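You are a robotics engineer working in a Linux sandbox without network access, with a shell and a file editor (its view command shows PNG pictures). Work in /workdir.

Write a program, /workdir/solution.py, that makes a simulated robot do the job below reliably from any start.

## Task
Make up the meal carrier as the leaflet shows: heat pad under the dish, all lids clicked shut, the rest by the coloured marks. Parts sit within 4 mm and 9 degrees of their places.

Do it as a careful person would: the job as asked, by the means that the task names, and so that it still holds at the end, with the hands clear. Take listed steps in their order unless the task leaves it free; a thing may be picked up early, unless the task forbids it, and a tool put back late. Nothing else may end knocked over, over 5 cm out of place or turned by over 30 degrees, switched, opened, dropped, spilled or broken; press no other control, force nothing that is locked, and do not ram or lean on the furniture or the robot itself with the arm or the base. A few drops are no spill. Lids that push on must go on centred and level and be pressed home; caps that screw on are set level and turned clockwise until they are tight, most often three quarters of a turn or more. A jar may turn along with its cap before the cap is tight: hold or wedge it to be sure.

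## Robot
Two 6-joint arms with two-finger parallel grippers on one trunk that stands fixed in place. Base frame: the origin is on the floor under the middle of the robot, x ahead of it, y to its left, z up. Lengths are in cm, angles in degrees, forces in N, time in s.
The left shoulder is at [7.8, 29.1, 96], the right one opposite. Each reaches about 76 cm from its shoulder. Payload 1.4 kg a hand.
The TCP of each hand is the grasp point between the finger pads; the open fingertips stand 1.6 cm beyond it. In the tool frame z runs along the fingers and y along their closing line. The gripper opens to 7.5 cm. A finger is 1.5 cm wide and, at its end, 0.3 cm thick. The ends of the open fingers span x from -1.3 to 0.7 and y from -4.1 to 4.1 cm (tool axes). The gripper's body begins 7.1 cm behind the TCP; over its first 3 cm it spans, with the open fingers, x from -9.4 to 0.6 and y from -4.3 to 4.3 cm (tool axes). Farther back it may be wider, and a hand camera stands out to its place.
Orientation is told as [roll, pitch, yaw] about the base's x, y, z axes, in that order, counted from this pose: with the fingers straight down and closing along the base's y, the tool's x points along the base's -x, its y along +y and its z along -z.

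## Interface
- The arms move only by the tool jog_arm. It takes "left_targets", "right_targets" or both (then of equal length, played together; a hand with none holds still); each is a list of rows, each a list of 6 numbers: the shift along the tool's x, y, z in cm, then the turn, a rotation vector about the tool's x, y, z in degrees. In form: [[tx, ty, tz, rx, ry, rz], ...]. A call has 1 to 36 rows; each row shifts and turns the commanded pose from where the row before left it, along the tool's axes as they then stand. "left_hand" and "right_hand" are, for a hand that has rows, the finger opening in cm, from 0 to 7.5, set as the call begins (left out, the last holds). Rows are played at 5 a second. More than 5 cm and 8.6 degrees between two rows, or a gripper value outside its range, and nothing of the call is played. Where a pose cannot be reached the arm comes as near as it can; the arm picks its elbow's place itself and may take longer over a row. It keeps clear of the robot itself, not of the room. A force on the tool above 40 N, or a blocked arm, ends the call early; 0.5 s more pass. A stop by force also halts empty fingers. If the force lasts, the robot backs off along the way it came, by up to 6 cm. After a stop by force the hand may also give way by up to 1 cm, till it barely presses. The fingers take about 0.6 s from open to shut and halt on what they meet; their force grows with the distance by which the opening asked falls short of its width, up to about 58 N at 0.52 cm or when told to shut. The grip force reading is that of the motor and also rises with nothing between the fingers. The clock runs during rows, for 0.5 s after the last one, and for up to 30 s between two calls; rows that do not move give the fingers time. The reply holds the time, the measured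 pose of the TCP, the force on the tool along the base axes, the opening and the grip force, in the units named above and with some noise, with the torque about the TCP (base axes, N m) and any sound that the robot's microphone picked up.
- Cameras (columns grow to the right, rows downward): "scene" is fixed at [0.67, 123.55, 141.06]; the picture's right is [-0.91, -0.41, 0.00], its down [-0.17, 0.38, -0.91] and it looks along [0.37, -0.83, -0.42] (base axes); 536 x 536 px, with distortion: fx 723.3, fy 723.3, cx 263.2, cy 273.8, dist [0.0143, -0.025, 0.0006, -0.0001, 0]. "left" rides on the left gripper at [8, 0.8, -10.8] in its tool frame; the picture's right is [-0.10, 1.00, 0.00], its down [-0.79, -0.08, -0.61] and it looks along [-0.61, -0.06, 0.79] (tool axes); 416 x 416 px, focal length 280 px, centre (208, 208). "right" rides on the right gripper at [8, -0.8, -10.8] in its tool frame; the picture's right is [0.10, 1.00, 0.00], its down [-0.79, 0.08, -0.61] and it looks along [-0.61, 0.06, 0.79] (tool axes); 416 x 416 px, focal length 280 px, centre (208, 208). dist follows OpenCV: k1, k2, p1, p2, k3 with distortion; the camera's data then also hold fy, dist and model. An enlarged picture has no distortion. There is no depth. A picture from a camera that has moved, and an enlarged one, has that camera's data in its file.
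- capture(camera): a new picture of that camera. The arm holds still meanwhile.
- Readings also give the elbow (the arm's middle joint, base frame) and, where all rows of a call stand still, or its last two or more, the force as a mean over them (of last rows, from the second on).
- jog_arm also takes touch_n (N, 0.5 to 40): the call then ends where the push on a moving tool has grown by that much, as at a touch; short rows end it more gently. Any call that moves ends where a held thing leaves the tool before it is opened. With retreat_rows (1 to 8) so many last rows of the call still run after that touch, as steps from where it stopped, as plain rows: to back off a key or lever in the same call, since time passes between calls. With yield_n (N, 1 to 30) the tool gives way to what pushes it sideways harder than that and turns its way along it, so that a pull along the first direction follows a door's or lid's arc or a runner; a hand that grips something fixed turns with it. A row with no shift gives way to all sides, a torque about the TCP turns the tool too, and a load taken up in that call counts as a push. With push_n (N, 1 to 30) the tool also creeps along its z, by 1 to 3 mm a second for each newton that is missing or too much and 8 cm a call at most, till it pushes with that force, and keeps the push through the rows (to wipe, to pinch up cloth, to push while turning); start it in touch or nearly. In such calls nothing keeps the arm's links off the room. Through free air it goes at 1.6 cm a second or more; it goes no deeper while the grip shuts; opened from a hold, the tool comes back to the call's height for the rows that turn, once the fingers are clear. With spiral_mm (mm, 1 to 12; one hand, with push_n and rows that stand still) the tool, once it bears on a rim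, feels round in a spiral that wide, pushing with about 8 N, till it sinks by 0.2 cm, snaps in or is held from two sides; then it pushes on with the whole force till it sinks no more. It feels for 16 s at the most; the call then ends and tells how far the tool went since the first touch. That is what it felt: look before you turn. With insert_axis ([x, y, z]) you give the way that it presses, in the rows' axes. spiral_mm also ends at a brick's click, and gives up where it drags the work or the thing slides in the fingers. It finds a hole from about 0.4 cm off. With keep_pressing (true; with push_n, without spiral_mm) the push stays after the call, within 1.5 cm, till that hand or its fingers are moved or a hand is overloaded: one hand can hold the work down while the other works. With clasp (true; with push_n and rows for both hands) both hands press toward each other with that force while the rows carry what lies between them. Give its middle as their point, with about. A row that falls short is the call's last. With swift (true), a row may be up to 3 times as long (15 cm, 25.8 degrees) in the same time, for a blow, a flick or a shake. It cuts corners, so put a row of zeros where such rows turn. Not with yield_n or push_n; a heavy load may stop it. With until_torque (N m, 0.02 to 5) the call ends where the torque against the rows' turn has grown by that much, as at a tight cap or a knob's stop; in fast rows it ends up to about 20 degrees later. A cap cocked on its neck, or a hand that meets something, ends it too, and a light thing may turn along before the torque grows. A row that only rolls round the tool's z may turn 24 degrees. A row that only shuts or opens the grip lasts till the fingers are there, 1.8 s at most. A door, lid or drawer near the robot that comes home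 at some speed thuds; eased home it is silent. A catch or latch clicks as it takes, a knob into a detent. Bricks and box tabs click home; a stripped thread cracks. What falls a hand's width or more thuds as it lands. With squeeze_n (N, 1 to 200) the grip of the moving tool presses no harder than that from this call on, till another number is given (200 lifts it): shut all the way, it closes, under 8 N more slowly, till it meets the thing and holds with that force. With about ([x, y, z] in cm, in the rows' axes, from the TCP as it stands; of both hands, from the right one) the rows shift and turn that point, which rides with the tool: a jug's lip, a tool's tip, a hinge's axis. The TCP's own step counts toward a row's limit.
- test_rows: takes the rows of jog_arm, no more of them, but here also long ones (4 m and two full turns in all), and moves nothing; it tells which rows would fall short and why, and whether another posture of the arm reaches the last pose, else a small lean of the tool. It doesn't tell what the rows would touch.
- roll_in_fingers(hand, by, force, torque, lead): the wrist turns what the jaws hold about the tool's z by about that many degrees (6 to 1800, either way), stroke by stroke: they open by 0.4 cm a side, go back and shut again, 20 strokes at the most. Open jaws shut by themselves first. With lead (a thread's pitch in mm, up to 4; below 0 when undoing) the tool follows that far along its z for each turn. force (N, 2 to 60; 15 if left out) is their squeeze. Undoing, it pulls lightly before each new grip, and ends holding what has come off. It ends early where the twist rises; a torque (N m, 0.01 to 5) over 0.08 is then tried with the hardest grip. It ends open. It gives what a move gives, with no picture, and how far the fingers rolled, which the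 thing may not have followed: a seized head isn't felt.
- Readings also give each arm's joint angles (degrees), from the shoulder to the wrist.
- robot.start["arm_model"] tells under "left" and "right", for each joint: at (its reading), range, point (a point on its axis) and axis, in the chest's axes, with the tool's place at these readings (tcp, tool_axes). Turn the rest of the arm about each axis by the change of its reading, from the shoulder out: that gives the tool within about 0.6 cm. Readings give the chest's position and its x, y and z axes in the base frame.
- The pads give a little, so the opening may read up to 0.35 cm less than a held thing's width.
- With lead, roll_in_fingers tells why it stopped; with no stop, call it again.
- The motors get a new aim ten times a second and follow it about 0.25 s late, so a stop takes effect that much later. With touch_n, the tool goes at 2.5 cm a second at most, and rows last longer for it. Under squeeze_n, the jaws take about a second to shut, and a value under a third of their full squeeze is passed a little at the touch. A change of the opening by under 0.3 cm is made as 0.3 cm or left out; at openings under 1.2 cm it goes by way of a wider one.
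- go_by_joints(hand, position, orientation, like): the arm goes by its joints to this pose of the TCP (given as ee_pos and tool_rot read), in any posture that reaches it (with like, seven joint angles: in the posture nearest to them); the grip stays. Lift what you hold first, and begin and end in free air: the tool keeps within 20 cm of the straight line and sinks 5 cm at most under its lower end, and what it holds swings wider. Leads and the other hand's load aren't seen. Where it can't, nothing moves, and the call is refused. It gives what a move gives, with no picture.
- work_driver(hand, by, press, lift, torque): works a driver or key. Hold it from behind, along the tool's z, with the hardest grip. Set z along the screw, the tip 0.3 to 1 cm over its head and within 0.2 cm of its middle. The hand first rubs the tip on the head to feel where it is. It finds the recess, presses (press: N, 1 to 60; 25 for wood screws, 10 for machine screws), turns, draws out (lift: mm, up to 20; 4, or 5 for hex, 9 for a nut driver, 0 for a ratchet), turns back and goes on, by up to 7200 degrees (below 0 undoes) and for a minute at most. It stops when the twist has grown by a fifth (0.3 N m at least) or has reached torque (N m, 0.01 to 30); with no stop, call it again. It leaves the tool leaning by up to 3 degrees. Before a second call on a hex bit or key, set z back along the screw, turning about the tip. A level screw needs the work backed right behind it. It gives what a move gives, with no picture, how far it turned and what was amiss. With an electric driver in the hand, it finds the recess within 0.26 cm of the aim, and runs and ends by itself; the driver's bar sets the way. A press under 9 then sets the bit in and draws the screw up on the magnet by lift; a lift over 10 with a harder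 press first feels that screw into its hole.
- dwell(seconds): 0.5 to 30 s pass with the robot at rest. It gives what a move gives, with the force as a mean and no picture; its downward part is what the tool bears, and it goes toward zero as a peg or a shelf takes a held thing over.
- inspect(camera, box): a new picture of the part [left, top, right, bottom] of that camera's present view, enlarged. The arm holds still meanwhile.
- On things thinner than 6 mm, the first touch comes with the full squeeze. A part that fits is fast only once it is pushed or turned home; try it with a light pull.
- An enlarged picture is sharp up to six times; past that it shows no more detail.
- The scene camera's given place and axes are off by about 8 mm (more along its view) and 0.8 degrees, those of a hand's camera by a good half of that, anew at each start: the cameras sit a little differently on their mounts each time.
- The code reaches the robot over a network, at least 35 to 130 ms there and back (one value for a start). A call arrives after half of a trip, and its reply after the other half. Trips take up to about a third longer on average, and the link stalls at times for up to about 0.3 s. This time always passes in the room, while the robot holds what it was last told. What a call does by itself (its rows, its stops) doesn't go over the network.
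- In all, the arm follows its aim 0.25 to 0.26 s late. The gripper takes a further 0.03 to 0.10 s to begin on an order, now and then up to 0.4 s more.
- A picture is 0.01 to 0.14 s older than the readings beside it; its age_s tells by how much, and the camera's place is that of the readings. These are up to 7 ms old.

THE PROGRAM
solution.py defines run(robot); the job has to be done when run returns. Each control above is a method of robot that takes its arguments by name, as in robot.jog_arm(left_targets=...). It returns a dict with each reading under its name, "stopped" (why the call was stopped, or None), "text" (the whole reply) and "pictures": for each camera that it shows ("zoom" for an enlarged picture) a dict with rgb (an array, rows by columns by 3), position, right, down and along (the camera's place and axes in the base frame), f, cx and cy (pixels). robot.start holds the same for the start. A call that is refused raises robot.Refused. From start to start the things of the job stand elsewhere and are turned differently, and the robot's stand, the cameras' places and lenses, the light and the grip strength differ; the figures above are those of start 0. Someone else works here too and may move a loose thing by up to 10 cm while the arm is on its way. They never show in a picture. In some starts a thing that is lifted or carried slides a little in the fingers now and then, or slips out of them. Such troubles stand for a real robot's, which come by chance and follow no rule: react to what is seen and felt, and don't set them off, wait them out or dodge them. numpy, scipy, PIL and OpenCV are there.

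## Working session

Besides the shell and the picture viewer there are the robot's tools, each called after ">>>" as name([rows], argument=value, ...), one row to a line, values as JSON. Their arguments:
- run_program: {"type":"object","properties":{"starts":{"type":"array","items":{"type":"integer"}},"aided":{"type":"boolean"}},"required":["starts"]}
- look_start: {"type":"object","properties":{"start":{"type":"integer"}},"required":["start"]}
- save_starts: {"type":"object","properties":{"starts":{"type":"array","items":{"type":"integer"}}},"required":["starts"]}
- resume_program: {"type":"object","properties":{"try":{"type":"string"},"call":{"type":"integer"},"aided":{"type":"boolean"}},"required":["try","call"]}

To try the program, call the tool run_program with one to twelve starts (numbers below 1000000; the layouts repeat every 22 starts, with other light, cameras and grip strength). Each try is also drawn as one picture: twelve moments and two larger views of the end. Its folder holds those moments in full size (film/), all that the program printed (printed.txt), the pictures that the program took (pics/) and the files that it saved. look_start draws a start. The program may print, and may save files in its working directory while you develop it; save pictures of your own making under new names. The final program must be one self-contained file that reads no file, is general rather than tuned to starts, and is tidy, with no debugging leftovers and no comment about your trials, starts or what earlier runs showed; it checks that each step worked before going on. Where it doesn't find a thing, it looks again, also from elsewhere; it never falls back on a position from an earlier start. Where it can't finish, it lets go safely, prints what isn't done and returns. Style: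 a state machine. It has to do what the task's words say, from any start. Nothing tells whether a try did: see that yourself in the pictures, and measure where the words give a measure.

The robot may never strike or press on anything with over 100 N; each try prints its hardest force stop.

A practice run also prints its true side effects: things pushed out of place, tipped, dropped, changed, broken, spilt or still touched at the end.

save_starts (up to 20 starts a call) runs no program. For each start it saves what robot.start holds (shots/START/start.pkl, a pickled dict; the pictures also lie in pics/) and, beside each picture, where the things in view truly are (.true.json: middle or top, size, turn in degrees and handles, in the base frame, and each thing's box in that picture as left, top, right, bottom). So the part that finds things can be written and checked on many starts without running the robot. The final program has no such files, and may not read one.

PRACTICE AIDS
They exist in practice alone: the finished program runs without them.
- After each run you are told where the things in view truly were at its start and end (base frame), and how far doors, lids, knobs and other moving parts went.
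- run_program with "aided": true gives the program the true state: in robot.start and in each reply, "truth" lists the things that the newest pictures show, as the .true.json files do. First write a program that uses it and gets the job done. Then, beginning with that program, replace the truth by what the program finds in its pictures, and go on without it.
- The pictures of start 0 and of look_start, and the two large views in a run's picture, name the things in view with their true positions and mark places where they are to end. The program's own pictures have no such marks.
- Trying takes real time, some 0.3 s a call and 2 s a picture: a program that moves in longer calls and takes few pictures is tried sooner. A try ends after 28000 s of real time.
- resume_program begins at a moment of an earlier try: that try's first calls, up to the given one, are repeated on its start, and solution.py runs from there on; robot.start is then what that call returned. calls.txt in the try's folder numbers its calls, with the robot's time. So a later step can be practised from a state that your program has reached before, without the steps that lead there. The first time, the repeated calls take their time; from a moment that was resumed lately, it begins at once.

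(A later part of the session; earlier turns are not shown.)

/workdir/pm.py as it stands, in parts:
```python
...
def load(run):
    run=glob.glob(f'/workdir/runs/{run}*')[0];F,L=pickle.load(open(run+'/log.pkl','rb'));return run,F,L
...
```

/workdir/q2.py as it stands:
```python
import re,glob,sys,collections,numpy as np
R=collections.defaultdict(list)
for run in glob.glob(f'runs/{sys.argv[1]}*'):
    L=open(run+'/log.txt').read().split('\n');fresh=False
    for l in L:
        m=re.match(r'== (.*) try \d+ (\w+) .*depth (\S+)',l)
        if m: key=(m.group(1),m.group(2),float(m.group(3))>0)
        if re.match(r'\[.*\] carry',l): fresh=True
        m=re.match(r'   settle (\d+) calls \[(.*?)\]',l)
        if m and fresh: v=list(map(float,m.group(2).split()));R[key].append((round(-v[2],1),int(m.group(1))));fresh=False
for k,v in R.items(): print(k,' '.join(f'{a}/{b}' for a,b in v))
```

>>> save_starts(starts=[53,54,55,56,57,58,59,60,61,62,63,64,65,66,67,68,69,70,71,72])

```text
shots/53: start.pkl, pics/000_scene.true.json, pics/000_right.true.json, pics/000_left.true.json
shots/54: start.pkl, pics/000_scene.true.json, pics/000_right.true.json, pics/000_left.true.json
shots/55: start.pkl, pics/000_scene.true.json, pics/000_right.true.json, pics/000_left.true.json
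shots/56: start.pkl, pics/000_scene.true.json, pics/000_right.true.json, pics/000_left.true.json
shots/57: start.pkl, pics/000_scene.true.json, pics/000_right.true.json, pics/000_left.true.json
shots/58: start.pkl, pics/000_scene.true.json, pics/000_right.true.json, pics/000_left.true.json
shots/59: start.pkl, pics/000_scene.true.json, pics/000_right.true.json, pics/000_left.true.json
shots/60: start.pkl, pics/000_scene.true.json, pics/000_right.true.json, pics/000_left.true.json
shots/61: start.pkl, pics/000_scene.true.json, pics/000_right.true.json, pics/000_left.true.json
shots/62: start.pkl, pics/000_scene.true.json, pics/000_right.true.json, pics/000_left.true.json
shots/63: start.pkl, pics/000_scene.true.json, pics/000_right.true.json, pics/000_left.true.json
shots/64: start.pkl, pics/000_scene.true.json, pics/000_right.true.json, pics/000_left.true.json
shots/65: start.pkl, pics/000_scene.true.json, pics/000_right.true.json, pics/000_left.true.json
shots/66: start.pkl, pics/000_scene.true.json, pics/000_right.true.json, pics/000_left.true.json
shots/67: start.pkl, pics/000_scene.true.json, pics/000_right.true.json, pics/000_left.true.json
shots/68: start.pkl, pics/000_scene.true.json, pics/000_right.true.json, pics/000_left.true.json
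shots/69: start.pkl, pics/000_scene.true.json, pics/000_right.true.json, pics/000_left.true.json
shots/70: start.pkl, pics/000_scene.true.json, pics/000_right.true.json, pics/000_left.true.json
shots/71: start.pkl, pics/000_scene.true.json, pics/000_right.true.json, pics/000_left.true.json
shots/72: start.pkl, pics/000_scene.true.json, pics/000_right.true.json, pics/000_left.true.json
```

```bash
cd /workdir && python3 - <<'E'
import pickle,glob,numpy as np
for d in sorted(glob.glob('shots/*'),key=lambda s:int(s.split('/')[1])):
    s=pickle.load(open(d+'/start.pkl','rb'));p=s['pictures']['scene']
    print(d[6:],np.round(p['position']).astype(int).tolist(),int(p['f']),end=' | ')
E
```

```text
0 [1, 124, 141] 723 | 1 [8, 111, 117] 650 | 2 [-1, 127, 146] 723 | 3 [11, 97, 110] 580 | 4 [-2, 107, 111] 591 | 5 [-8, 128, 135] 723 | 6 [-5, 126, 125] 723 | 7 [7, 100, 121] 634 | 8 [14, 92, 131] 619 | 9 [-3, 131, 134] 723 | 10 [6, 94, 113] 553 | 11 [-10, 91, 122] 541 | 12 [-10, 86, 109] 591 | 13 [-4, 97, 110] 624 | 14 [-2, 127, 121] 723 | 15 [4, 131, 137] 723 | 16 [20, 96, 125] 595 | 17 [0, 132, 133] 723 | 18 [4, 126, 133] 723 | 19 [15, 97, 116] 594 | 20 [20, 99, 112] 561 | 21 [6, 94, 113] 550 | 22 [-21, 120, 122] 723 | 23 [11, 109, 126] 640 | 26 [-18, 136, 126] 723 | 31 [-23, -57, 129] 520 | 32 [18, 94, 127] 615 | 33 [13, 102, 118] 614 | 34 [-1, 90, 117] 590 | 35 [-28, 118, 137] 723 | 36 [-13, 84, 108] 501 | 37 [1, 92, 133] 575 | 38 [1, 125, 135] 723 | 39 [-23, 122, 133] 723 | 40 [4, 92, 120] 542 | 41 [15, 94, 128] 616 | 42 [3, 91, 118] 539 | 43 [-3, 127, 122] 723 | 44 [7, 95, 118] 585 | 46 [19, 104, 120] 587 | 47 [-6, 87, 119] 597 | 48 [-22, 135, 124] 723 | 49 [-13, 90, 122] 534 | 50 [21, 97, 122] 583 | 51 [-7, 126, 141] 723 | 52 [-11, 123, 124] 723 | 53 [17, 103, 118] 585 | 54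 [-12, 115, 146] 723 | 55 [10, 101, 122] 618 | 56 [-3, 124, 132] 723 | 57 [0, 97, 123] 579 | 58 [1, 126, 129] 723 | 59 [-28, 119, 132] 723 | 60 [8, 127, 135] 723 | 61 [-9, 123, 147] 723 | 62 [18, 92, 133] 622 | 63 [-18, 115, 140] 723 | 64 [24, 97, 122] 568 | 65 [17, 95, 126] 612 | 66 [-1, 92, 116] 582 | 67 [2, 140, 139] 723 | 68 [-17, 127, 127] 723 | 69 [-22, 116, 129] 698 | 70 [2, 110, 111] 610 | 71 [16, 104, 117] 595 | 72 [-5, 88, 116] 593 | 
```

```bash
cd /workdir && cat > ev.py <<'E'
import sys,glob,re,itertools
for run in sorted(sum((glob.glob(f'runs/{a}*') for a in sys.argv[1:]),[])):
    ev=[]
    for l in open(run+'/log.txt'):
        m=re.match(r'\[(\d+) t=\d+ r=\d+\] (lost|put_back|let_go|back_out|tamp|recover|give_up|set_up) ?(.*)',l)
        if m: ev.append((m.group(2)+' '+m.group(3),m.group(1)))
        m=re.match(r'== (.*) try (\d)',l)
        if m and m.group(2)!='1' and not prev.endswith('depth 0.0'): ev.append(('RETRY '+m.group(1),last))
        if m: prev=l.split(' sag')[0]
        m=re.match(r'\[(\d+) ',l)
        if m: last=m.group(1)
        if l.startswith('   !') and 'snap' not in l and 'left the tool' not in l: ev.append((l.strip()[:90],''))
    print(run[5:],'; '.join(k+' '+','.join(x[1] for x in g) for k,g in itertools.groupby(ev,key=lambda e:e[0])))
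E
python3 ev.py 027; python3 q2.py 027 2>&1 | cut -c1-200 | tail -22
```

```text
027_start22 back_out dish lid 133; back_out custard pot 199,208; lost soup pot 279; back_out snap lid 411,421; recover roll 557; back_out roll 558
027_start23 back_out snap lid 309,313,317,321,325,329; put_back snap lid 330; let_go snap lid 332; lost snap lid 334; RETRY snap lid 334; back_out snap lid 365,369,373; ! 387 None ["right hand out of reach, approached as far as the arm can: row 8 (row 8: the  ; recover snap lid 388; back_out snap lid 389,394,398; put_back snap lid 399; let_go snap lid 402; lost snap lid 404; RETRY snap lid 404; back_out straw 500; recover roll 578; back_out roll 579
027_start24 back_out cup lid 275; back_out snap lid 323; RETRY snap lid 344; recover roll 478; back_out roll 479; back_out salt 564
027_start25 back_out heat pad 89; back_out custard pot 206; back_out soup pot 308; back_out snap lid 377; lost snap lid 415; RETRY snap lid 415; recover roll 537; back_out roll 538
027_start26 back_out cup 156; recover roll 432; back_out roll 433
027_start27 back_out heat pad 86; back_out snap lid 328,339,357; recover roll 510; back_out roll 511; RETRY spoon 608
027_start28 RETRY heat pad 63; back_out dish lid 132; recover roll 503; back_out roll 504
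027_start29 back_out cup lid 296; lost snap lid 373; RETRY snap lid 373; recover roll 491; back_out roll 492,496,500,504,508,512; put_back roll 513; let_go roll 516; lost roll 518; RETRY roll 518; lost roll 532; RETRY roll 532; lost roll 546; RETRY roll 546
027_start30 recover roll 455; back_out roll 456
027_start31 
027_start44 back_out dish lid 139,150,163,172,183,193; put_back dish lid 194; let_go dish lid 198; lost dish lid 200; RETRY dish lid 200; back_out dish lid 222; back_out custard pot 278,289; back_out cup lid 408,424; back_out straw 537; recover roll 610; back_out roll 611; RETRY fork 730
027_start45 back_out snap lid 310; recover roll 459; back_out roll 460
('dish lid', 'left', True) 1.8/2 1.5/5 1.7/3 1.9/3 1.5/2 1.9/2 1.9/4 1.5/7 1.9/6 1.5/4 1.7/5 1.6/2 2.0/3 1.6/2 1.0/3 1.5/3 2.6/7 1.6/5 1.1/2 1.8/2
('cup', 'right', True) 1.8/6 2.0/1 2.0/3 1.2/3 2.5/2 2.2/12 2.0/6 1.8/4 1.8/2 3.8/8 2.2/6 1.9/9
('custard pot', 'left', True) 2.5/3 1.5/2 2.2/5 2.1/2 2.4/1 2.4/2
('pea pot', 'right', False) 1.4/1 1.4/1 1.4/1 1.7/3 1.7/4 1.3/2 1.4/1 1.0/1 1.5/1 1.4/1 1.8/2
('pea pot', 'left', True) 1.0/7 2.1/4 1.4/4 3.1/5 1.5/2 1.6/4 1.6/2 2.7/2 1.1/5 2.2/2 1.8/4
('soup pot', 'left', True) 1.6/8 1.6/5 1.7/1 2.4/3 1.9/1 1.8/6 1.5/3 1.9/8 1.9/6 1.7/7 1.9/8 2.0/5
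('cup lid', 'right', True) 1.6/2 2.0/4 1.6/1 2.2/5 1.9/2 2.9/13 1.5/2 3.0/8 2.7/9 1.7/1 1.8/8 1.8/3 2.4/2 1.9/2 3.2/2
('snap lid', 'right', True) 1.7/10 2.7/9 0.2/6 1.2/7 0.8/6 2.1/8 1.0/5 1.1/9 1.6/3 2.2/10 1.6/2 0.4/2 2.3/8 -0.5/8 0.6/3 0.1/13 0.2/2 -0.1/13
('snap lid', 'left', True) 1.3/1 1.4/8 2.0/1 1.8/4 1.8/1 1.7/1 1.8/1 2.0/8 2.0/2 0.9/6 1.9/3 2.1/4 1.9/4 1.8/2 1.8/1 1.3/4 1.3/7 2.1/2 2.0/6 2.0/3 2.0/1 1.3/2 1.9/1 -0.1/0 2.0/6 1.7/2 1.8/4
('straw', 'right', True) 1.3/6 1.9/4 2.2/7 1.6/10 1.9/8 1.3/8 1.6/2 1.4/8 1.8/7 2.1/1 1.3/8 1.8/1 1.6/2
('jam', 'right', True) 1.5/2 1.4/8 1.7/1 1.6/2 2.0/4 1.3/2 1.9/4 1.4/2 1.9/3 1.5/4 2.3/2
('butter', 'right', True) 1.8/2 1.8/1 1.7/1 1.9/7 1.9/3 1.5/3 1.8/2 1.8/4 1.3/5
('roll', 'left', True) 1.4/3 1.3/2 1.5/2 1.6/3 0.4/2 2.5/4 1.2/7 1.3/3 1.6/2 0.9/5 1.6/2 1.6/3
('peg', 'right', True) 1.7/3 1.7/1 1.9/3 1.7/8 2.1/3 1.8/2 2.0/4 1.5/2 1.9/2 2.0/4 2.1/2
('pepper', 'right', True) 2.0/3 1.9/2 2.4/4 2.1/4 1.8/4 2.1/4 2.1/4 0.8/2 2.0/2 2.0/6 2.2/2
('salt', 'right', True) 1.5/8 1.2/6 1.8/3 1.8/7 1.8/3 1.9/8 1.7/5 1.7/4 1.6/3 1.7/2 2.1/3 2.0/8
('spoon', 'left', True) 1.4/8 1.4/8 1.6/5 1.6/7 1.8/3 1.6/5 1.5/1 1.6/5 1.6/4 1.7/1 1.4/3
('fork', 'left', True) 1.5/3 1.7/4 1.7/4 1.6/8 1.7/1 1.8/1 1.6/1 1.5/3 1.2/4 1.5/5 1.6/2 1.8/3
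('custard pot', 'right', True) 1.3/8 2.7/13 1.3/2 0.9/8 1.4/6 1.2/4 1.5/3 1.8/5 -0.0/3 0.7/8
('soup pot', 'right', False) 1.6/1 1.6/1 1.9/3 1.1/1 1.5/3 1.7/1
('butter', 'left', True) 1.9/2 1.9/7
('snap lid', 'right', False) 1.4/1
```

```bash
cd /workdir && ls && wc -l src/*.py && cat stub.py && cat harness.py
```

```text
__pycache__
ba.py
build.py
c1.py
dev.py
devlib.py
dv.py
e.py
ed.py
err1.py
err2.py
err3.py
err4.py
err5.py
ev.py
f1.pkl
f1.py
f2.py
f3.py
f4.py
f5.py
f6.py
f7.py
f8.py
f9.py
g1.py
harness.py
id1.py
id2.py
jl.py
k1.py
k2.py
kin.py
lg.py
m1.pkl
m1.py
m2.pkl
m2.py
m3.py
m4.py
m5.py
m6.py
m7.py
meas.py
mf.py
mk.py
mont.py
p1.py
p2.py
pics
pm.py
q1.py
q10.py
q11.py
q2.py
q3.pkl
q3.py
q4.py
q5.py
q6.py
q7.py
q8.pkl
q8.py
q9.py
r0.py
r1.py
r2.py
r3.py
r4.py
r5.py
runs
s1.py
shots
solution.py
src
src_v1
src_v2
start0
stub.py
t1.py
t2.py
t3.py
t4.py
t5.py
t6.py
tab.py
tx.py
v005b.pkl
vis0.py
z1.py
z2.py
   73 src/a_head.py
  330 src/b_shapes.py
  291 src/c_vision.py
   87 src/d_kin.py
  150 src/e_joints.py
  194 src/f_arm.py
  129 src/g_plan.py
  259 src/h_world.py
  311 src/i_job.py
 1824 total
import sys;sys.path.insert(0,'/workdir')
import harness
def run(robot): harness.go(robot)
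import sys,pickle,time,os,traceback,re,json
sys.path.insert(0,'/workdir')
import build
from build import *
np.set_printoptions(precision=2,suppress=True,linewidth=200)
class Proxy:
    def __init__(s,r,n=0): s.r=r;s.n=n;s.start=r.start;s.Refused=r.Refused;s.log=[];s.t=0
    def __getattr__(s,k):
        f=getattr(s.r,k)
        def g(**kw):
            s.n+=1;rep=f(**kw);s.t=rep.get('time_s',s.t)
            for p in rep.get('pictures',{}).values(): p['call']=s.n
            s.log.append((s.n,k,kw,{a:b for a,b in rep.items() if a!='pictures'}))
            if k not in('capture','inspect'):
                extra=[l for l in rep['text'].split('\n') if not re.match(r'(left_|right_|time_s|chest |left joints|right joints)',l) and l.strip()]
                if rep.get('stopped') or extra: print('   !',s.n,rep.get('stopped'),extra)
            return rep
        return g
FITS=[];P=None
_vi=View.__init__
def vi(s,picture,pose,balance): _vi(s,picture,pose,balance);s.call=picture.get('call');s.balance=balance;s.pic=picture
View.__init__=vi
_fi=Fit.__init__
def fi(s,thing,guess,cov,views,others=(),*a,**k):
    _fi(s,thing,guess,cov,views,others,*a,**k)
    if not QUIET[0]: note(s,thing,guess,views,others)
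def locate(thing,guess,cov,views,others):
    old=QUIET[0];QUIET[0]=True;s=_lo(thing,guess,cov,views,others);QUIET[0]=old
    if not old: note(s,thing,guess,views,others)
    return s
_lo=build.locate;build.locate=locate
def note(s,thing,guess,views,others):
    for v in views:
        FITS.append(dict(call=v.call,name=thing.name,pose=s.pose,guess=guess,view=v.pose,hits=s.hits,count=s.count,balance=v.balance,free=np.packbits(v.free>.5),others=[(o.name,o.pose) for o in others if o is not thing]))
        if not os.path.exists(f'v{v.call}.pkl'): pickle.dump(dict(v.pic,rgb=cv2.imencode('.png',v.pic['rgb'])[1]),open(f'v{v.call}.pkl','wb'))
    if thing.name=='carrier' and (s.count<40 or s.quality>.7 and np.abs(difference(s.pose,guess)[:3]).max()<.2): return
    v=views[0] if views else None
    print(f'   fit@{v.call if v else 0} {thing.name} {s.hits}/{s.count} d',difference(s.pose,guess),'' if thing.name=='carrier' else f'at {s.pose[:3,3]} lean {lean_of(s.pose):.1f}')
Fit.__init__=fi
QUIET=[False]
def quiet(cls,name):
    f=getattr(cls,name)
    def g(*a,**k):
        old=QUIET[0];QUIET[0]=True
        try: return f(*a,**k)
        finally: QUIET[0]=old
    setattr(cls,name,g)
quiet(World,'claim');quiet(World,'confirm');quiet(World,'calibrate')
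_se=Arm.settle
def se(s,carried,goal,tol,*a,**k):
    n=P.n;m0=difference(goal,s.tool@carried);r=_se(s,carried,goal,tol,*a,**k);m=difference(goal,s.tool@carried);print(f'   settle {P.n-n} calls',m0[:3],'->',np.r_[m[:2]+m[2]*s.slant(carried)[0][:2],m[2:]]);return r
Arm.settle=se
_ri=Arm.rise
def ri(s,h,*a,**k):
    t=s.tool;r=_ri(s,h,*a,**k);print(f'   rise {h:.2f} ->',difference(s.tool@TIP,t@TIP)[:3],'F',s.force.round(0),'w',s.width);return r
Arm.rise=ri
_cr=Arm.creep
def cr(s,carried,goal,*a,**k):
    t=s.tool@carried;r=_cr(s,carried,goal,*a,**k);print(f'   creep from',difference(t,goal)[:3],'to',difference(s.tool@carried,goal)[:3],'z %.2f'%(s.tool@carried)[2,3],'F',s.force.round(0));return r
Arm.creep=cr
def save(job,name):
    for a in job.world.arms+[job.world.side]: a.robot=None
    rb=getattr(job,'robot',None);job.robot=None
    pickle.dump((job,name),open(f'ck{P.n}.pkl','wb'));job.robot=rb
    for a in job.world.arms+[job.world.side]: a.robot=P
def go(robot,resume=None,stop=None,prepare=None):
    global P
    t0=time.time();real=sys.stdout;sys.stdout=open('log.txt','w')
    if isinstance(resume,list):
        def off(c):
            j=pickle.load(open(f'/workdir/runs/{c[0]}/ck{c[1]}.pkl','rb'))[0]
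            if 'left_ee_pos' not in robot.start: return 0
            return sum(np.abs(a.kin.forward(a.motors)[:3,3]-robot.start[a.hand+'_ee_pos']).sum() for a in j.world.arms)
        resume=min(resume,key=off)
    if resume:
        job,name=pickle.load(open(f'/workdir/runs/{resume[0]}/ck{resume[1]}.pkl','rb'));P=Proxy(robot,resume[1]);job.robot=P
        for a in job.world.arms+[job.world.side]: a.robot=P
        fresh=make_parts(job.world.carrier)
        for t,q in [(job.world.carrier,make_carrier())]+[(t,make_tray()) for t in job.world.trays]+[(p.stand,q.stand) for p,q in zip(job.world.parts,fresh) if p.stand]:
            vars(t).update({k:v for k,v in vars(q).items() if k!='pose'})
        for p,q in zip(job.world.parts,fresh):
            for k,v in vars(q).items():
                if k not in('pose','done','tries','host','stand','snapped','last_place','stops','misses','squeezed') or not hasattr(p,k): setattr(p,k,v)
        state=getattr(job,name)
        for k,v in dict(surveyed=True,reviews=0,source=None).items(): vars(job).setdefault(k,v)
    else: P=Proxy(robot);job=Job(P);state=job.survey
    if prepare: state=prepare(job,state) or state
    try:
        while state:
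            name=state.__name__
            if name!='survey': save(job,name)
            if stop and stop(job,name): break
            if name!='choose': print(f'[{P.n} t={P.t:.0f} r={time.time()-t0:.0f}] {name} {job.part.name if job.part else ""}',flush=True)
            try: state=state()
            except Interrupted as e: print('   INTERRUPTED',e);state=job.recover
            if name=='choose' and state and state.__name__=='approach':
                T=job.transfer;g=T.grip;print(f'== {job.part.name} try {job.part.tries} {T.arm.hand} cost {T.cost:.2f} tilt {180-lean_of(g.pose):.0f} twist {g.twist} lean {g.lean} depth {T.depth:.1f} sag',T.arm.sag,T.arm.friction)
    except Exception as e:
        if isinstance(e,Unfinished): print('UNFINISHED',e)
        else: traceback.print_exc(file=sys.stdout)
    finally:
        pickle.dump((FITS,P.log),open('log.pkl','wb'));end=f'END {P.n} {P.t} {time.time()-t0:.0f} tries {"".join(str(p.tries) for p in job.world.parts)} not done {sum(not p.done for p in job.world.parts)}'
        print(end);sys.stdout.close();sys.stdout=real;print(end,[l.strip()[:150] for l in open('log.txt') if l.startswith('UNFIN') or 'Error' in l])
```

```bash
cd /workdir && cat src/a_head.py src/b_shapes.py
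```

```text
"""Makes up the meal carrier as its leaflet shows.

Lengths are in cm and angles in degrees. Poses are 4 x 4 matrices. The world
frame is the carrier's: origin in the middle of its top, x away from the robot,
y to the left, z up.
"""
import contextlib
import copy
import itertools
import math
from functools import cached_property, lru_cache

import cv2
import numpy as np
from scipy.ndimage import gaussian_filter1d
from scipy.spatial.transform import Rotation


# ---------------------------------------------------------------- poses

def shift(x=0.0, y=0.0, z=0.0):
    pose = np.eye(4)
    pose[:3, 3] = x, y, z
    return pose


def turn(axis, degrees):
    i, j = {"x": (1, 2), "y": (2, 0), "z": (0, 1)}[axis]
    cos, sin = math.cos(math.radians(degrees)), math.sin(math.radians(degrees))
    pose = np.eye(4)
    pose[i, i], pose[i, j], pose[j, i], pose[j, j] = cos, -sin, sin, cos
    return pose


def inverse(pose):
    result = np.eye(4)
    result[:3, :3] = pose[:3, :3].T
    result[:3, 3] = -pose[:3, :3].T @ pose[:3, 3]
    return result


def apply(pose, points):
    return np.asarray(points, float) @ pose[:3, :3].T + pose[:3, 3]


def nudged(pose, step):
    """The pose shifted by step[:3] and turned about its own origin by step[3:], in outer axes."""
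    result = pose.copy()
    result[:3, :3] = cv2.Rodrigues(np.radians(np.asarray(step[3:], float)))[0] @ pose[:3, :3]
    result[:3, 3] += step[:3]
    return result


def difference(goal, pose):
    """The step for which nudged(pose, step) is the goal."""
    rotation = Rotation.from_matrix(goal[:3, :3] @ pose[:3, :3].T)
    return np.r_[goal[:3, 3] - pose[:3, 3], rotation.as_rotvec(degrees=True)]


def yaw_of(pose):
    return math.degrees(math.atan2(pose[1, 0], pose[0, 0]))


def lean_of(pose):
    return math.degrees(math.acos(min(1.0, pose[2, 2])))


def upright(pose, height):
    return shift(pose[0, 3], pose[1, 3], height) @ turn("z", yaw_of(pose))


FINGERS_DOWN = turn("y", 180)


# ---------------------------------------------------------------- shapes

def outline(half_x, half_y, radius, per_corner=12):
    """Points round a rounded rectangle, anticlockwise."""
    angle = (np.arange(4)[:, None] + np.linspace(0, 1, per_corner + 1)).ravel() * np.pi / 2
    corner = np.repeat([[1, 1], [-1, 1], [-1, -1], [1, -1]], per_corner + 1, axis=0)
    return corner * [half_x - radius, half_y - radius] + radius * np.c_[np.cos(angle), np.sin(angle)]


def sample_loop(corners, spacing):
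    """Evenly spaced points along a closed polygon, and its direction at each."""
    steps = np.roll(corners, -1, axis=0) - corners
    lengths = np.linalg.norm(steps, axis=1) + 1e-9
    ends = np.cumsum(lengths)
    count = int(np.clip(ends[-1] / spacing, 20, 110))
    along = (np.arange(count) + 0.5) * ends[-1] / count
    i = np.searchsorted(ends, along)
    directions = steps[i] / lengths[i, None]
    return corners[i] + directions * (along - ends[i] + lengths[i])[:, None], directions


class Solid:
    """A convex stack of rounded rectangles, each given as height, half sizes and corner radius."""

    def __init__(self, colour, layers, at=(0, 0), hollows=()):
        self.colour, self.at, self.hollows = colour, np.array(at, float), hollows
        self.probes = np.linspace(0, 1, 96 if len(hollows) == 1 else 32) ** 1.5
        self.layers = np.array(layers, float)
        self.corners = np.vstack([np.c_[outline(a, b, r) + at, np.full(52, z)] for z, a, b, r in layers])
        self.low, self.high = self.layers[0, 0], self.layers[-1, 0]
        _, self.half_x, self.half_y, self.radius = self.layers[np.argmax(self.layers[:, 1])]
        self.middle = np.r_[self.at, (self.low + self.high) / 2]
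        self.bound = np.linalg.norm(self.corners - self.middle, axis=1).max()

    def distance(self, points):
        local = np.abs(points - self.middle)
        x, y = local[..., 0] - self.half_x + self.radius, local[..., 1] - self.half_y + self.radius
        side = np.hypot(np.maximum(x, 0), np.maximum(y, 0)) + np.minimum(np.maximum(x, y), 0) - self.radius
        end = local[..., 2] - (self.high - self.low) / 2
        result = np.hypot(np.maximum(side, 0), np.maximum(end, 0)) + np.minimum(np.maximum(side, end), 0)
        for hollow in self.hollows:
            result = np.maximum(result, -hollow.distance(points))
        return result

    def hides(self, points, eye, margin):
        rays = eye - points
        lengths = np.linalg.norm(rays, axis=1)
        rays = rays / lengths[:, None]
        nearest = np.sum((self.middle - points) * rays, axis=1)
        close = np.linalg.norm(points + rays * nearest[:, None] - self.middle, axis=1) < self.bound + margin
        first = np.clip(nearest - self.bound, 0.25, lengths)[close]
        last = np.clip(nearest + self.bound, 0.25, lengths)[close]
        along = first[:, None] + (last - first)[:, None] * self.probes
        result = np.zeros(len(points), bool)
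        result[close] = self.distance(points[close, None] + rays[close, None] * along[..., None]).min(axis=1) < margin
        return result


def disc(colour, radius, low, high, bevel=0.0, at=(0, 0)):
    top = radius - bevel
    layers = [(low, radius, radius, radius), (high - bevel, radius, radius, radius), (high, top, top, top)]
    return Solid(colour, layers if bevel else layers[:2], at)


def cone(colour, bottom, top, low, high):
    return Solid(colour, [(low, bottom, bottom, bottom), (high, top, top, top)])


def block(colour, half_x, half_y, radius, low, high, rounding=0.0, at=(0, 0), hollows=()):
    layers = []
    for angle in np.radians([-90, -60, -30, 0, 0, 30, 60, 90] if rounding else [-90, 90]):
        lower = len(layers) < (4 if rounding else 1)
        inset = rounding * (1 - math.cos(angle))
        height = (low + rounding if lower else high - rounding) + rounding * math.sin(angle)
        layers.append((height, half_x - inset, half_y - inset, max(radius - inset, 0.01)))
    return Solid(colour, layers, at, hollows)


class Loaf(Solid):
    """A solid that is rounded all over: upright sides under a dome."""

    def __init__(self, colour, half_x, half_y):
        super().__init__(colour, [(0, half_x, half_y, half_y), (4, half_x, half_y, half_y)])
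        around = np.radians(np.arange(0, 360, 9))
        x, y = (np.sign(wave) * np.abs(wave) ** 0.72 for wave in (np.cos(around), np.sin(around)))
        dome = [(4.25 - 1.78 * girth ** 2.5, 0.985 * girth) for girth in np.linspace(1, 0.1, 7)]
        self.corners = np.vstack([np.c_[half_x * girth * x, half_y * girth * y, np.full(len(x), z)]
                                  for z, girth in [(0, 0.82), (0.6, 1)] + dome])


class Basin(Solid):
    """The dish: rounded below, with thin walls round its filling."""

    def __init__(self):
        layers = [*block(None, 4.25, 5.75, 0.75, 0, 9, 0.3).layers[:4], (4.55, 4.25, 5.75, 0.75)]
        super().__init__(WHITE, layers, hollows=[block(None, 3.99, 5.49, 0.5, 2.5, 9)])


class Line:
    """A level closed line on a thing, with the colours within and without where they are known.
    Of some lines only the side toward the eye (1) or the one away from it (-1) shows."""

    def __init__(self, half_x, half_y, radius, height, at=(0, 0), within=None, without=None, side=0):
        corners = np.c_[outline(half_x, half_y, radius) + at, np.full(52, height)]
        self.points, self.directions = sample_loop(corners, 0.35)
        self.change = np.zeros(3) if within is None else np.subtract(without, within)
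        self.side = side

    def facing(self, eye):
        return self.side * np.cross(eye - self.points, self.directions)[:, 2] >= 0


def ring(radius, height, at=(0, 0), within=None, without=None, side=0):
    return Line(radius, radius, radius, height, at, within, without, side)


class Thing:
    """Solids and lines with a pose. It looks the same after a turn by its period; 0 stands for round."""

    def __init__(self, name, solids, lines=(), period=0, tint=None):
        self.name, self.solids, self.lines, self.period = name, solids, list(lines), period
        self.height = max([solid.high for solid in solids], default=0)
        self.bound = max([np.linalg.norm(solid.corners, axis=1).max() for solid in solids], default=0)
        self.tint = tint or (solids[0] if solids else None)
        self.colours = [self.tint.colour] if self.tint and self.tint.colour else []
        self.pose = None

    def distance(self, points):
        local = apply(inverse(self.pose), points)
        return np.min([solid.distance(local) for solid in self.solids], axis=0)

    def belongings(self):
        """The things that it may stick in."""
        return []


class Hold:
    """A way to take a part: how wide it is there, where the fingertips meet it, the hand's yaws on it,
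    and how far along the part they may go when the place itself is out of reach."""

    def __init__(self, width, height, at=(0, 0), yaws=None, slide=0):
        self.width, self.height, self.at, self.yaws, self.slide = width, height, at, yaws, slide


class Part(Thing):
    """A thing to be put in. Its seat is a pose on its host, and it goes in by `depth` to get there,
    the last `entry` of that with little room."""

    def __init__(self, name, solids, lines, holds, squeeze, period=0, tint=None):
        super().__init__(name, solids, lines, period, tint)
        self.holds, self.squeeze, self.least_opening, self.squeezed = holds, squeeze, 0, self
        self.host = self.seat = self.depth = self.entry = self.stand = self.last_place = None
        self.snaps = self.snapped = self.done = False
        self.tries, self.misses, self.stops = 0, 0, []

    def belongings(self):
        return [self.host, self.stand]

    def lose(self):
        self.last_place, self.pose, self.done = self.pose[:2, 3], None, False

    def in_seat(self):
        middle = shift(z=self.height / 2)
        miss = inverse(self.host.pose @ self.seat @ middle) @ self.pose @ middle
        yaw = math.remainder(yaw_of(miss), self.period) if self.period else 0
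        return math.hypot(*miss[:2, 3]) < 0.35 and abs(miss[2, 3]) < 0.3 and max(lean_of(miss), abs(yaw)) < 6

    def on(self, host, seat, depth, snaps=False):
        self.host, self.seat, self.depth, self.entry, self.snaps = host, seat, depth, depth, snaps
        return self

    def into(self, carrier, pocket=None, raised=0.0, yaw=0):
        _, at, *_, depth = {**ROUND_POCKETS, **OBLONG_POCKETS}[pocket or self.name]
        return self.on(carrier, shift(*at, raised - depth) @ turn("z", yaw), depth - raised)


GREY, DARK, WHITE = (118, 121, 130), (45, 46, 50), (215, 208, 199)
ORANGE, GREEN, YELLOW, TEAL = (200, 112, 42), (58, 135, 72), (195, 162, 42), (56, 135, 140)
GOLD, PURPLE, BROWN, PINK = (205, 178, 65), (132, 85, 155), (95, 60, 38), (205, 146, 157)
RED, BLUE, CRUST, PASTA = (185, 55, 50), (45, 88, 170), (165, 112, 55), (170, 132, 50)

# Round pockets: colour of the mark, place, radius of the hole, radii of the mark, depth.
ROUND_POCKETS = {
    "soup pot": (ORANGE, (8.8, 13.5), 2.6, 2.6, 3.1, 2.2),
    "pea pot": (GREEN, (8.8, 5.3), 2.6, 2.6, 3.1, 2.2),
    "custard pot": (YELLOW, (8.8, -2.9), 2.6, 2.6, 3.1, 2.2),
    "cup": (TEAL, (8.8, -12.5), 2.6, 2.6, 3.1, 2.6),
    "butter": (GOLD, (1.8, -8.2), 1.9, 1.9, 2.3, 0.8),
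    "jam": (PURPLE, (-3.8, -8.2), 1.9, 1.9, 2.3, 0.8),
    "salt": (WHITE, (3.0, -14.8), 1.2, 1.2, 1.6, 1.6),
    "pepper": (BROWN, (-0.8, -14.8), 1.2, 1.2, 1.6, 1.6),
    "peg": (PINK, (-4.8, -14.8), 0.45, 0.9, 1.3, 1.6),
}
# Oblong pockets: colour of the stripe on the floor, place, half sizes, depth.
OBLONG_POCKETS = {
    "dish": (None, (-1.0, 10.3), 4.4, 5.9, 3.0),
    "roll": (None, (-1.0, -0.7), 4.45, 2.7, 1.2),
    "fork": (RED, (-9.7, 8.8), 1.5, 8.1, 0.8),
    "spoon": (BLUE, (-9.7, -8.8), 1.5, 8.1, 0.8),
}
TABLE, TRAY_FLOOR = -3.6, -3.2


def make_carrier():
    hollows, lines = [], []
    for colour, at, hole, inner, outer, depth in ROUND_POCKETS.values():
        hollows.append(disc(None, hole, -depth, 5, at=at))
        lines += [ring(outer, 0, at, colour, GREY), ring(inner, 0, at, DARK if hole == inner else GREY, colour)]
    for stripe, at, half_x, half_y, depth in OBLONG_POCKETS.values():
        hollows.append(block(None, half_x, half_y, 0.3, -depth, 5, at=at))
        lines.append(Line(half_x, half_y, 0.3, 0, at, DARK, GREY))
        if stripe:
            lines.append(Line(0.4, 7.5, 0.01, 0.03 - depth, at, stripe, GREY))
    x, y = OBLONG_POCKETS["dish"][1]
    ribs = [block(None, 0.17, 5.15, 0.01, -3, -2.6, at=(x + side, y)) for side in (-2.93, 2.93)]
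    carrier = Thing("carrier", [block(None, 13, 18, 1.5, TABLE, 0, hollows=hollows)] + ribs, lines)
    carrier.pose = np.eye(4)
    return carrier


def make_leaflet():
    """The room that is kept free for the leaflet, which leans back behind the carrier."""
    leaflet = Thing("leaflet", [block(WHITE, 2, 21.5, 0.01, 0, 30, at=(2, 0))])
    leaflet.pose = shift(17.6, 0, TABLE) @ turn("y", 17)
    return leaflet


def make_tray():
    body = block(None, 15.55, 12.5, 1.0, 0, 1.0, hollows=[block(None, 15.2, 12.15, 0.7, TRAY_FLOOR - TABLE, 5)])
    return Thing("tray", [body], [Line(15.5, 12.45, 1.0, 1.0), Line(15.2, 12.15, 0.7, 0.8)], 180)


def make_pot(name, colour, height, inner, grip_height, filling=None):
    level = height - 0.5 if filling else 1
    body = Solid(colour, [(z, radius, radius, radius) for z, radius in ((0, 2.23), (0.23, 2.47), (height, 2.46))],
                 hollows=[disc(None, inner, level, 99)])
    pot = Part(name, [body], [ring(inner, height, side=1)], [Hold(5, grip_height)], 14, tint=disc(colour, 2.4, 0, height))
    if filling:
        pot.lines.append(ring(inner, level, within=filling, without=np.multiply(colour, 0.5), side=-1))
        pot.colours.append(filling)
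    return pot


def make_portion(name, colour):
    return Part(name, [cone(colour, 1.75, 1.8, 0.7, 1.9), cone(WHITE, 1.7, 1.75, 0, 0.7)], [ring(1.8, 1.9)],
                [Hold(3.6, 1.0)], 10)


def make_shaker(name, colour):
    return Part(name, [disc(colour, 1.06, 0, 3.55), disc(WHITE, 1.1, 3.55, 4.5, 0.3)], [ring(0.8, 4.5)],
                [Hold(2.2, 2.3)], 20)


def make_cutlery(name, colour):
    solids = [block(colour, 4.65, 1.2, 0.55, 0, 2, 0.53, at=(-3.1, 0)), block(None, 3.1, 1.3, 1.0, 0.6, 1.4, at=(4.7, 0))]
    return Part(name, solids, [], [Hold(2.4, 0.95, (-2.3, 0), (0, 180))], 30, 360)


def make_parts(carrier):
    """The parts in the order of the leaflet."""
    pad = Part("heat pad", [block(RED, 2.5, 5.4, 0.53, 0, 1.6, 0.5)], [], [Hold(5, 0.5, yaws=(90,), slide=2.5)], 35, 180)
    pad.into(carrier, "dish").entry = 0.4
    walls = [Hold(0.26, 3.0, (4.12, 0), (-90, 90)), Hold(0.26, 3.0, (0, 5.62), (0, 180))]
    dish = Part("dish", [Basin()], [Line(3.99, 5.49, 0.5, 4.55, (0, 0), PASTA, WHITE, 1),
                                    Line(3.99, 5.49, 0.5, 2.5, (0, 0), PASTA, WHITE)],
                walls, 40, 180, block(PASTA, 3, 4.2, 1, 2.6, 3.4))
    dish.into(carrier, raised=pad.height)
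    cover = Part("dish lid", [block(BLUE, 4.62, 6.11, 1.0, 0, 1.16, 0.45), block(WHITE, 0.6, 2.4, 0.1, 1.16, 2.83)],
                 [Line(0.6, 2.4, 0.1, 2.83)], [Hold(1.2, 1.4, yaws=(90,))], 40, 180)
    cover.on(dish, shift(z=dish.height - 0.68), 0.68, True)
    cup = make_pot("cup", TEAL, 8, 2.2, 5.0).into(carrier)
    pots = [make_pot(name, ROUND_POCKETS[name][0], 5, 2.3, 2.7, filling).into(carrier) for name, filling in
            (("custard pot", (215, 200, 130)), ("pea pot", (120, 170, 75)), ("soup pot", (215, 140, 65)))]
    spout = Part("cup lid", [disc(TEAL, 2.9, 0, 1.14), disc(WHITE, 1.0, 1.14, 2.33)],
                 [ring(2.9, 1.14), ring(1.0, 2.33), ring(0.58, 2.33, side=1)], [Hold(5.8, 0.2)], 30)
    spout.on(cup, shift(z=cup.height - 0.75), 0.75, True)
    lids = [Part("snap lid", [disc(WHITE, 2.95, 0, 1.1, 0.12)], [ring(2.9, 1.05)], [Hold(5.9, 0.2)], 30)
            .on(pot, shift(z=pot.height - 0.7), 0.7, True) for pot in pots]
    bands = [ring(0.4, 1.6 * number + height, (0, 0), *colours) for number in range(8)
             for height, colours in ((0.75, (RED, WHITE)), (1.45, (WHITE, RED)))]
    straw = Part("straw", [disc(WHITE, 0.4, 0, 13.5)], bands, [Hold(0.8, 10.2)], 8, tint=disc(None, 0.4, 0, 13.5))
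    straw.on(spout, shift(z=-6.8), 9.13)
    straw.stand = Thing("holder", [disc(WHITE, 1.1, 0, 3.5)], [ring(1.1, 3.5)])
    straw.least_opening = 0.55
    roll = Part("roll", [Loaf(CRUST, 4.25, 2.5)], [], [Hold(5, 1.4, yaws=(0,))], 4, 180).into(carrier)
    roll.least_opening, roll.squeezed = 4.3, Thing("roll", [Loaf(CRUST, 4.25, 2.25)], period=180)
    pin = Solid(PINK, [(z, radius, radius, radius) for z, radius in ((0, 0.15), (0.38, 0.39), (1.6, 0.39))])
    peg = Part("peg", [disc(PINK, 0.9, 1.6, 3.4, 0.3), pin], [], [Hold(1.8, 1.9)], 25).into(carrier)
    peg.stand = Thing("holder", [disc(WHITE, 1.1, -0.2, 1.6)])
    return [pad, dish, cover, cup, *pots, spout, *lids, straw,
            make_portion("jam", PURPLE).into(carrier), make_portion("butter", GOLD).into(carrier), roll,
            peg, make_shaker("pepper", BROWN).into(carrier), make_shaker("salt", WHITE).into(carrier),
            make_cutlery("spoon", BLUE).into(carrier, yaw=-90), make_cutlery("fork", RED).into(carrier, yaw=-90)]


# The outline that a hand's camera sees of a finger, y counted from its pad.
FINGER_OUTLINE = np.array([[0.76, 2.1, -4.7], [0.66, 0.73, -1.15], [0.66, 0.24, 1.59],
                           [0.54, 0.02, 1.62], [-0.63, -0.04, 1.4], [-4.37, 0.17, -2.8]])
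# Cuts across a finger: z, from x to x, thickness.
FINGER_CUTS = np.array([[1.6, -0.7, 0.66, 0.28], [-1.15, -3.0, 0.7, 0.75], [-4.7, -6.1, 0.8, 2.15], [-6.9, -9.9, 0.8, 2.5]])
OPEN = 7.5


def finger_pieces(width):
    """The corners of convex pieces that cover both fingers and their rail, in the tool frame."""
    pieces = [np.array([(x, y, z) for x in (-9.9, 0.9) for y in (-6.5, 6.5) for z in (-6.8, -9)])]
    for side in (1, -1):
        for cuts in zip(FINGER_CUTS, FINGER_CUTS[1:]):
            pieces.append(np.array([(x, side * (width / 2 + y), z) for z, back, front, thick in cuts
                                    for x in (back, front) for y in (0, thick)]))
    return pieces


# The corners of the gripper's body and of its camera's bracket.
HAND_PIECES = [np.array([(x, y, z) for x in xs for y in (-half, half) for z in zs])
               for xs, half, zs in (((-8.6, 0), 4, (-9, -26)), ((0, 11), 2, (-10.5, -14.5)))]


def make_fingers():
    lines = []
    for side in (1, -1):
        corners = (FINGER_OUTLINE + (0, OPEN / 2, 0)) * (1, side, 1)
        for start, end, count in zip(corners, corners[1:], (24, 20, 3, 3, 24)):
            line = ring(1, 0, within=DARK, without=GREY)
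            line.points = np.linspace(start, end, count + 4)[2:-2]
            line.directions = np.tile(side * (end - start) / np.linalg.norm(end - start), (count, 1))
            lines.append(line)
    return Thing("fingers", [], lines)
```

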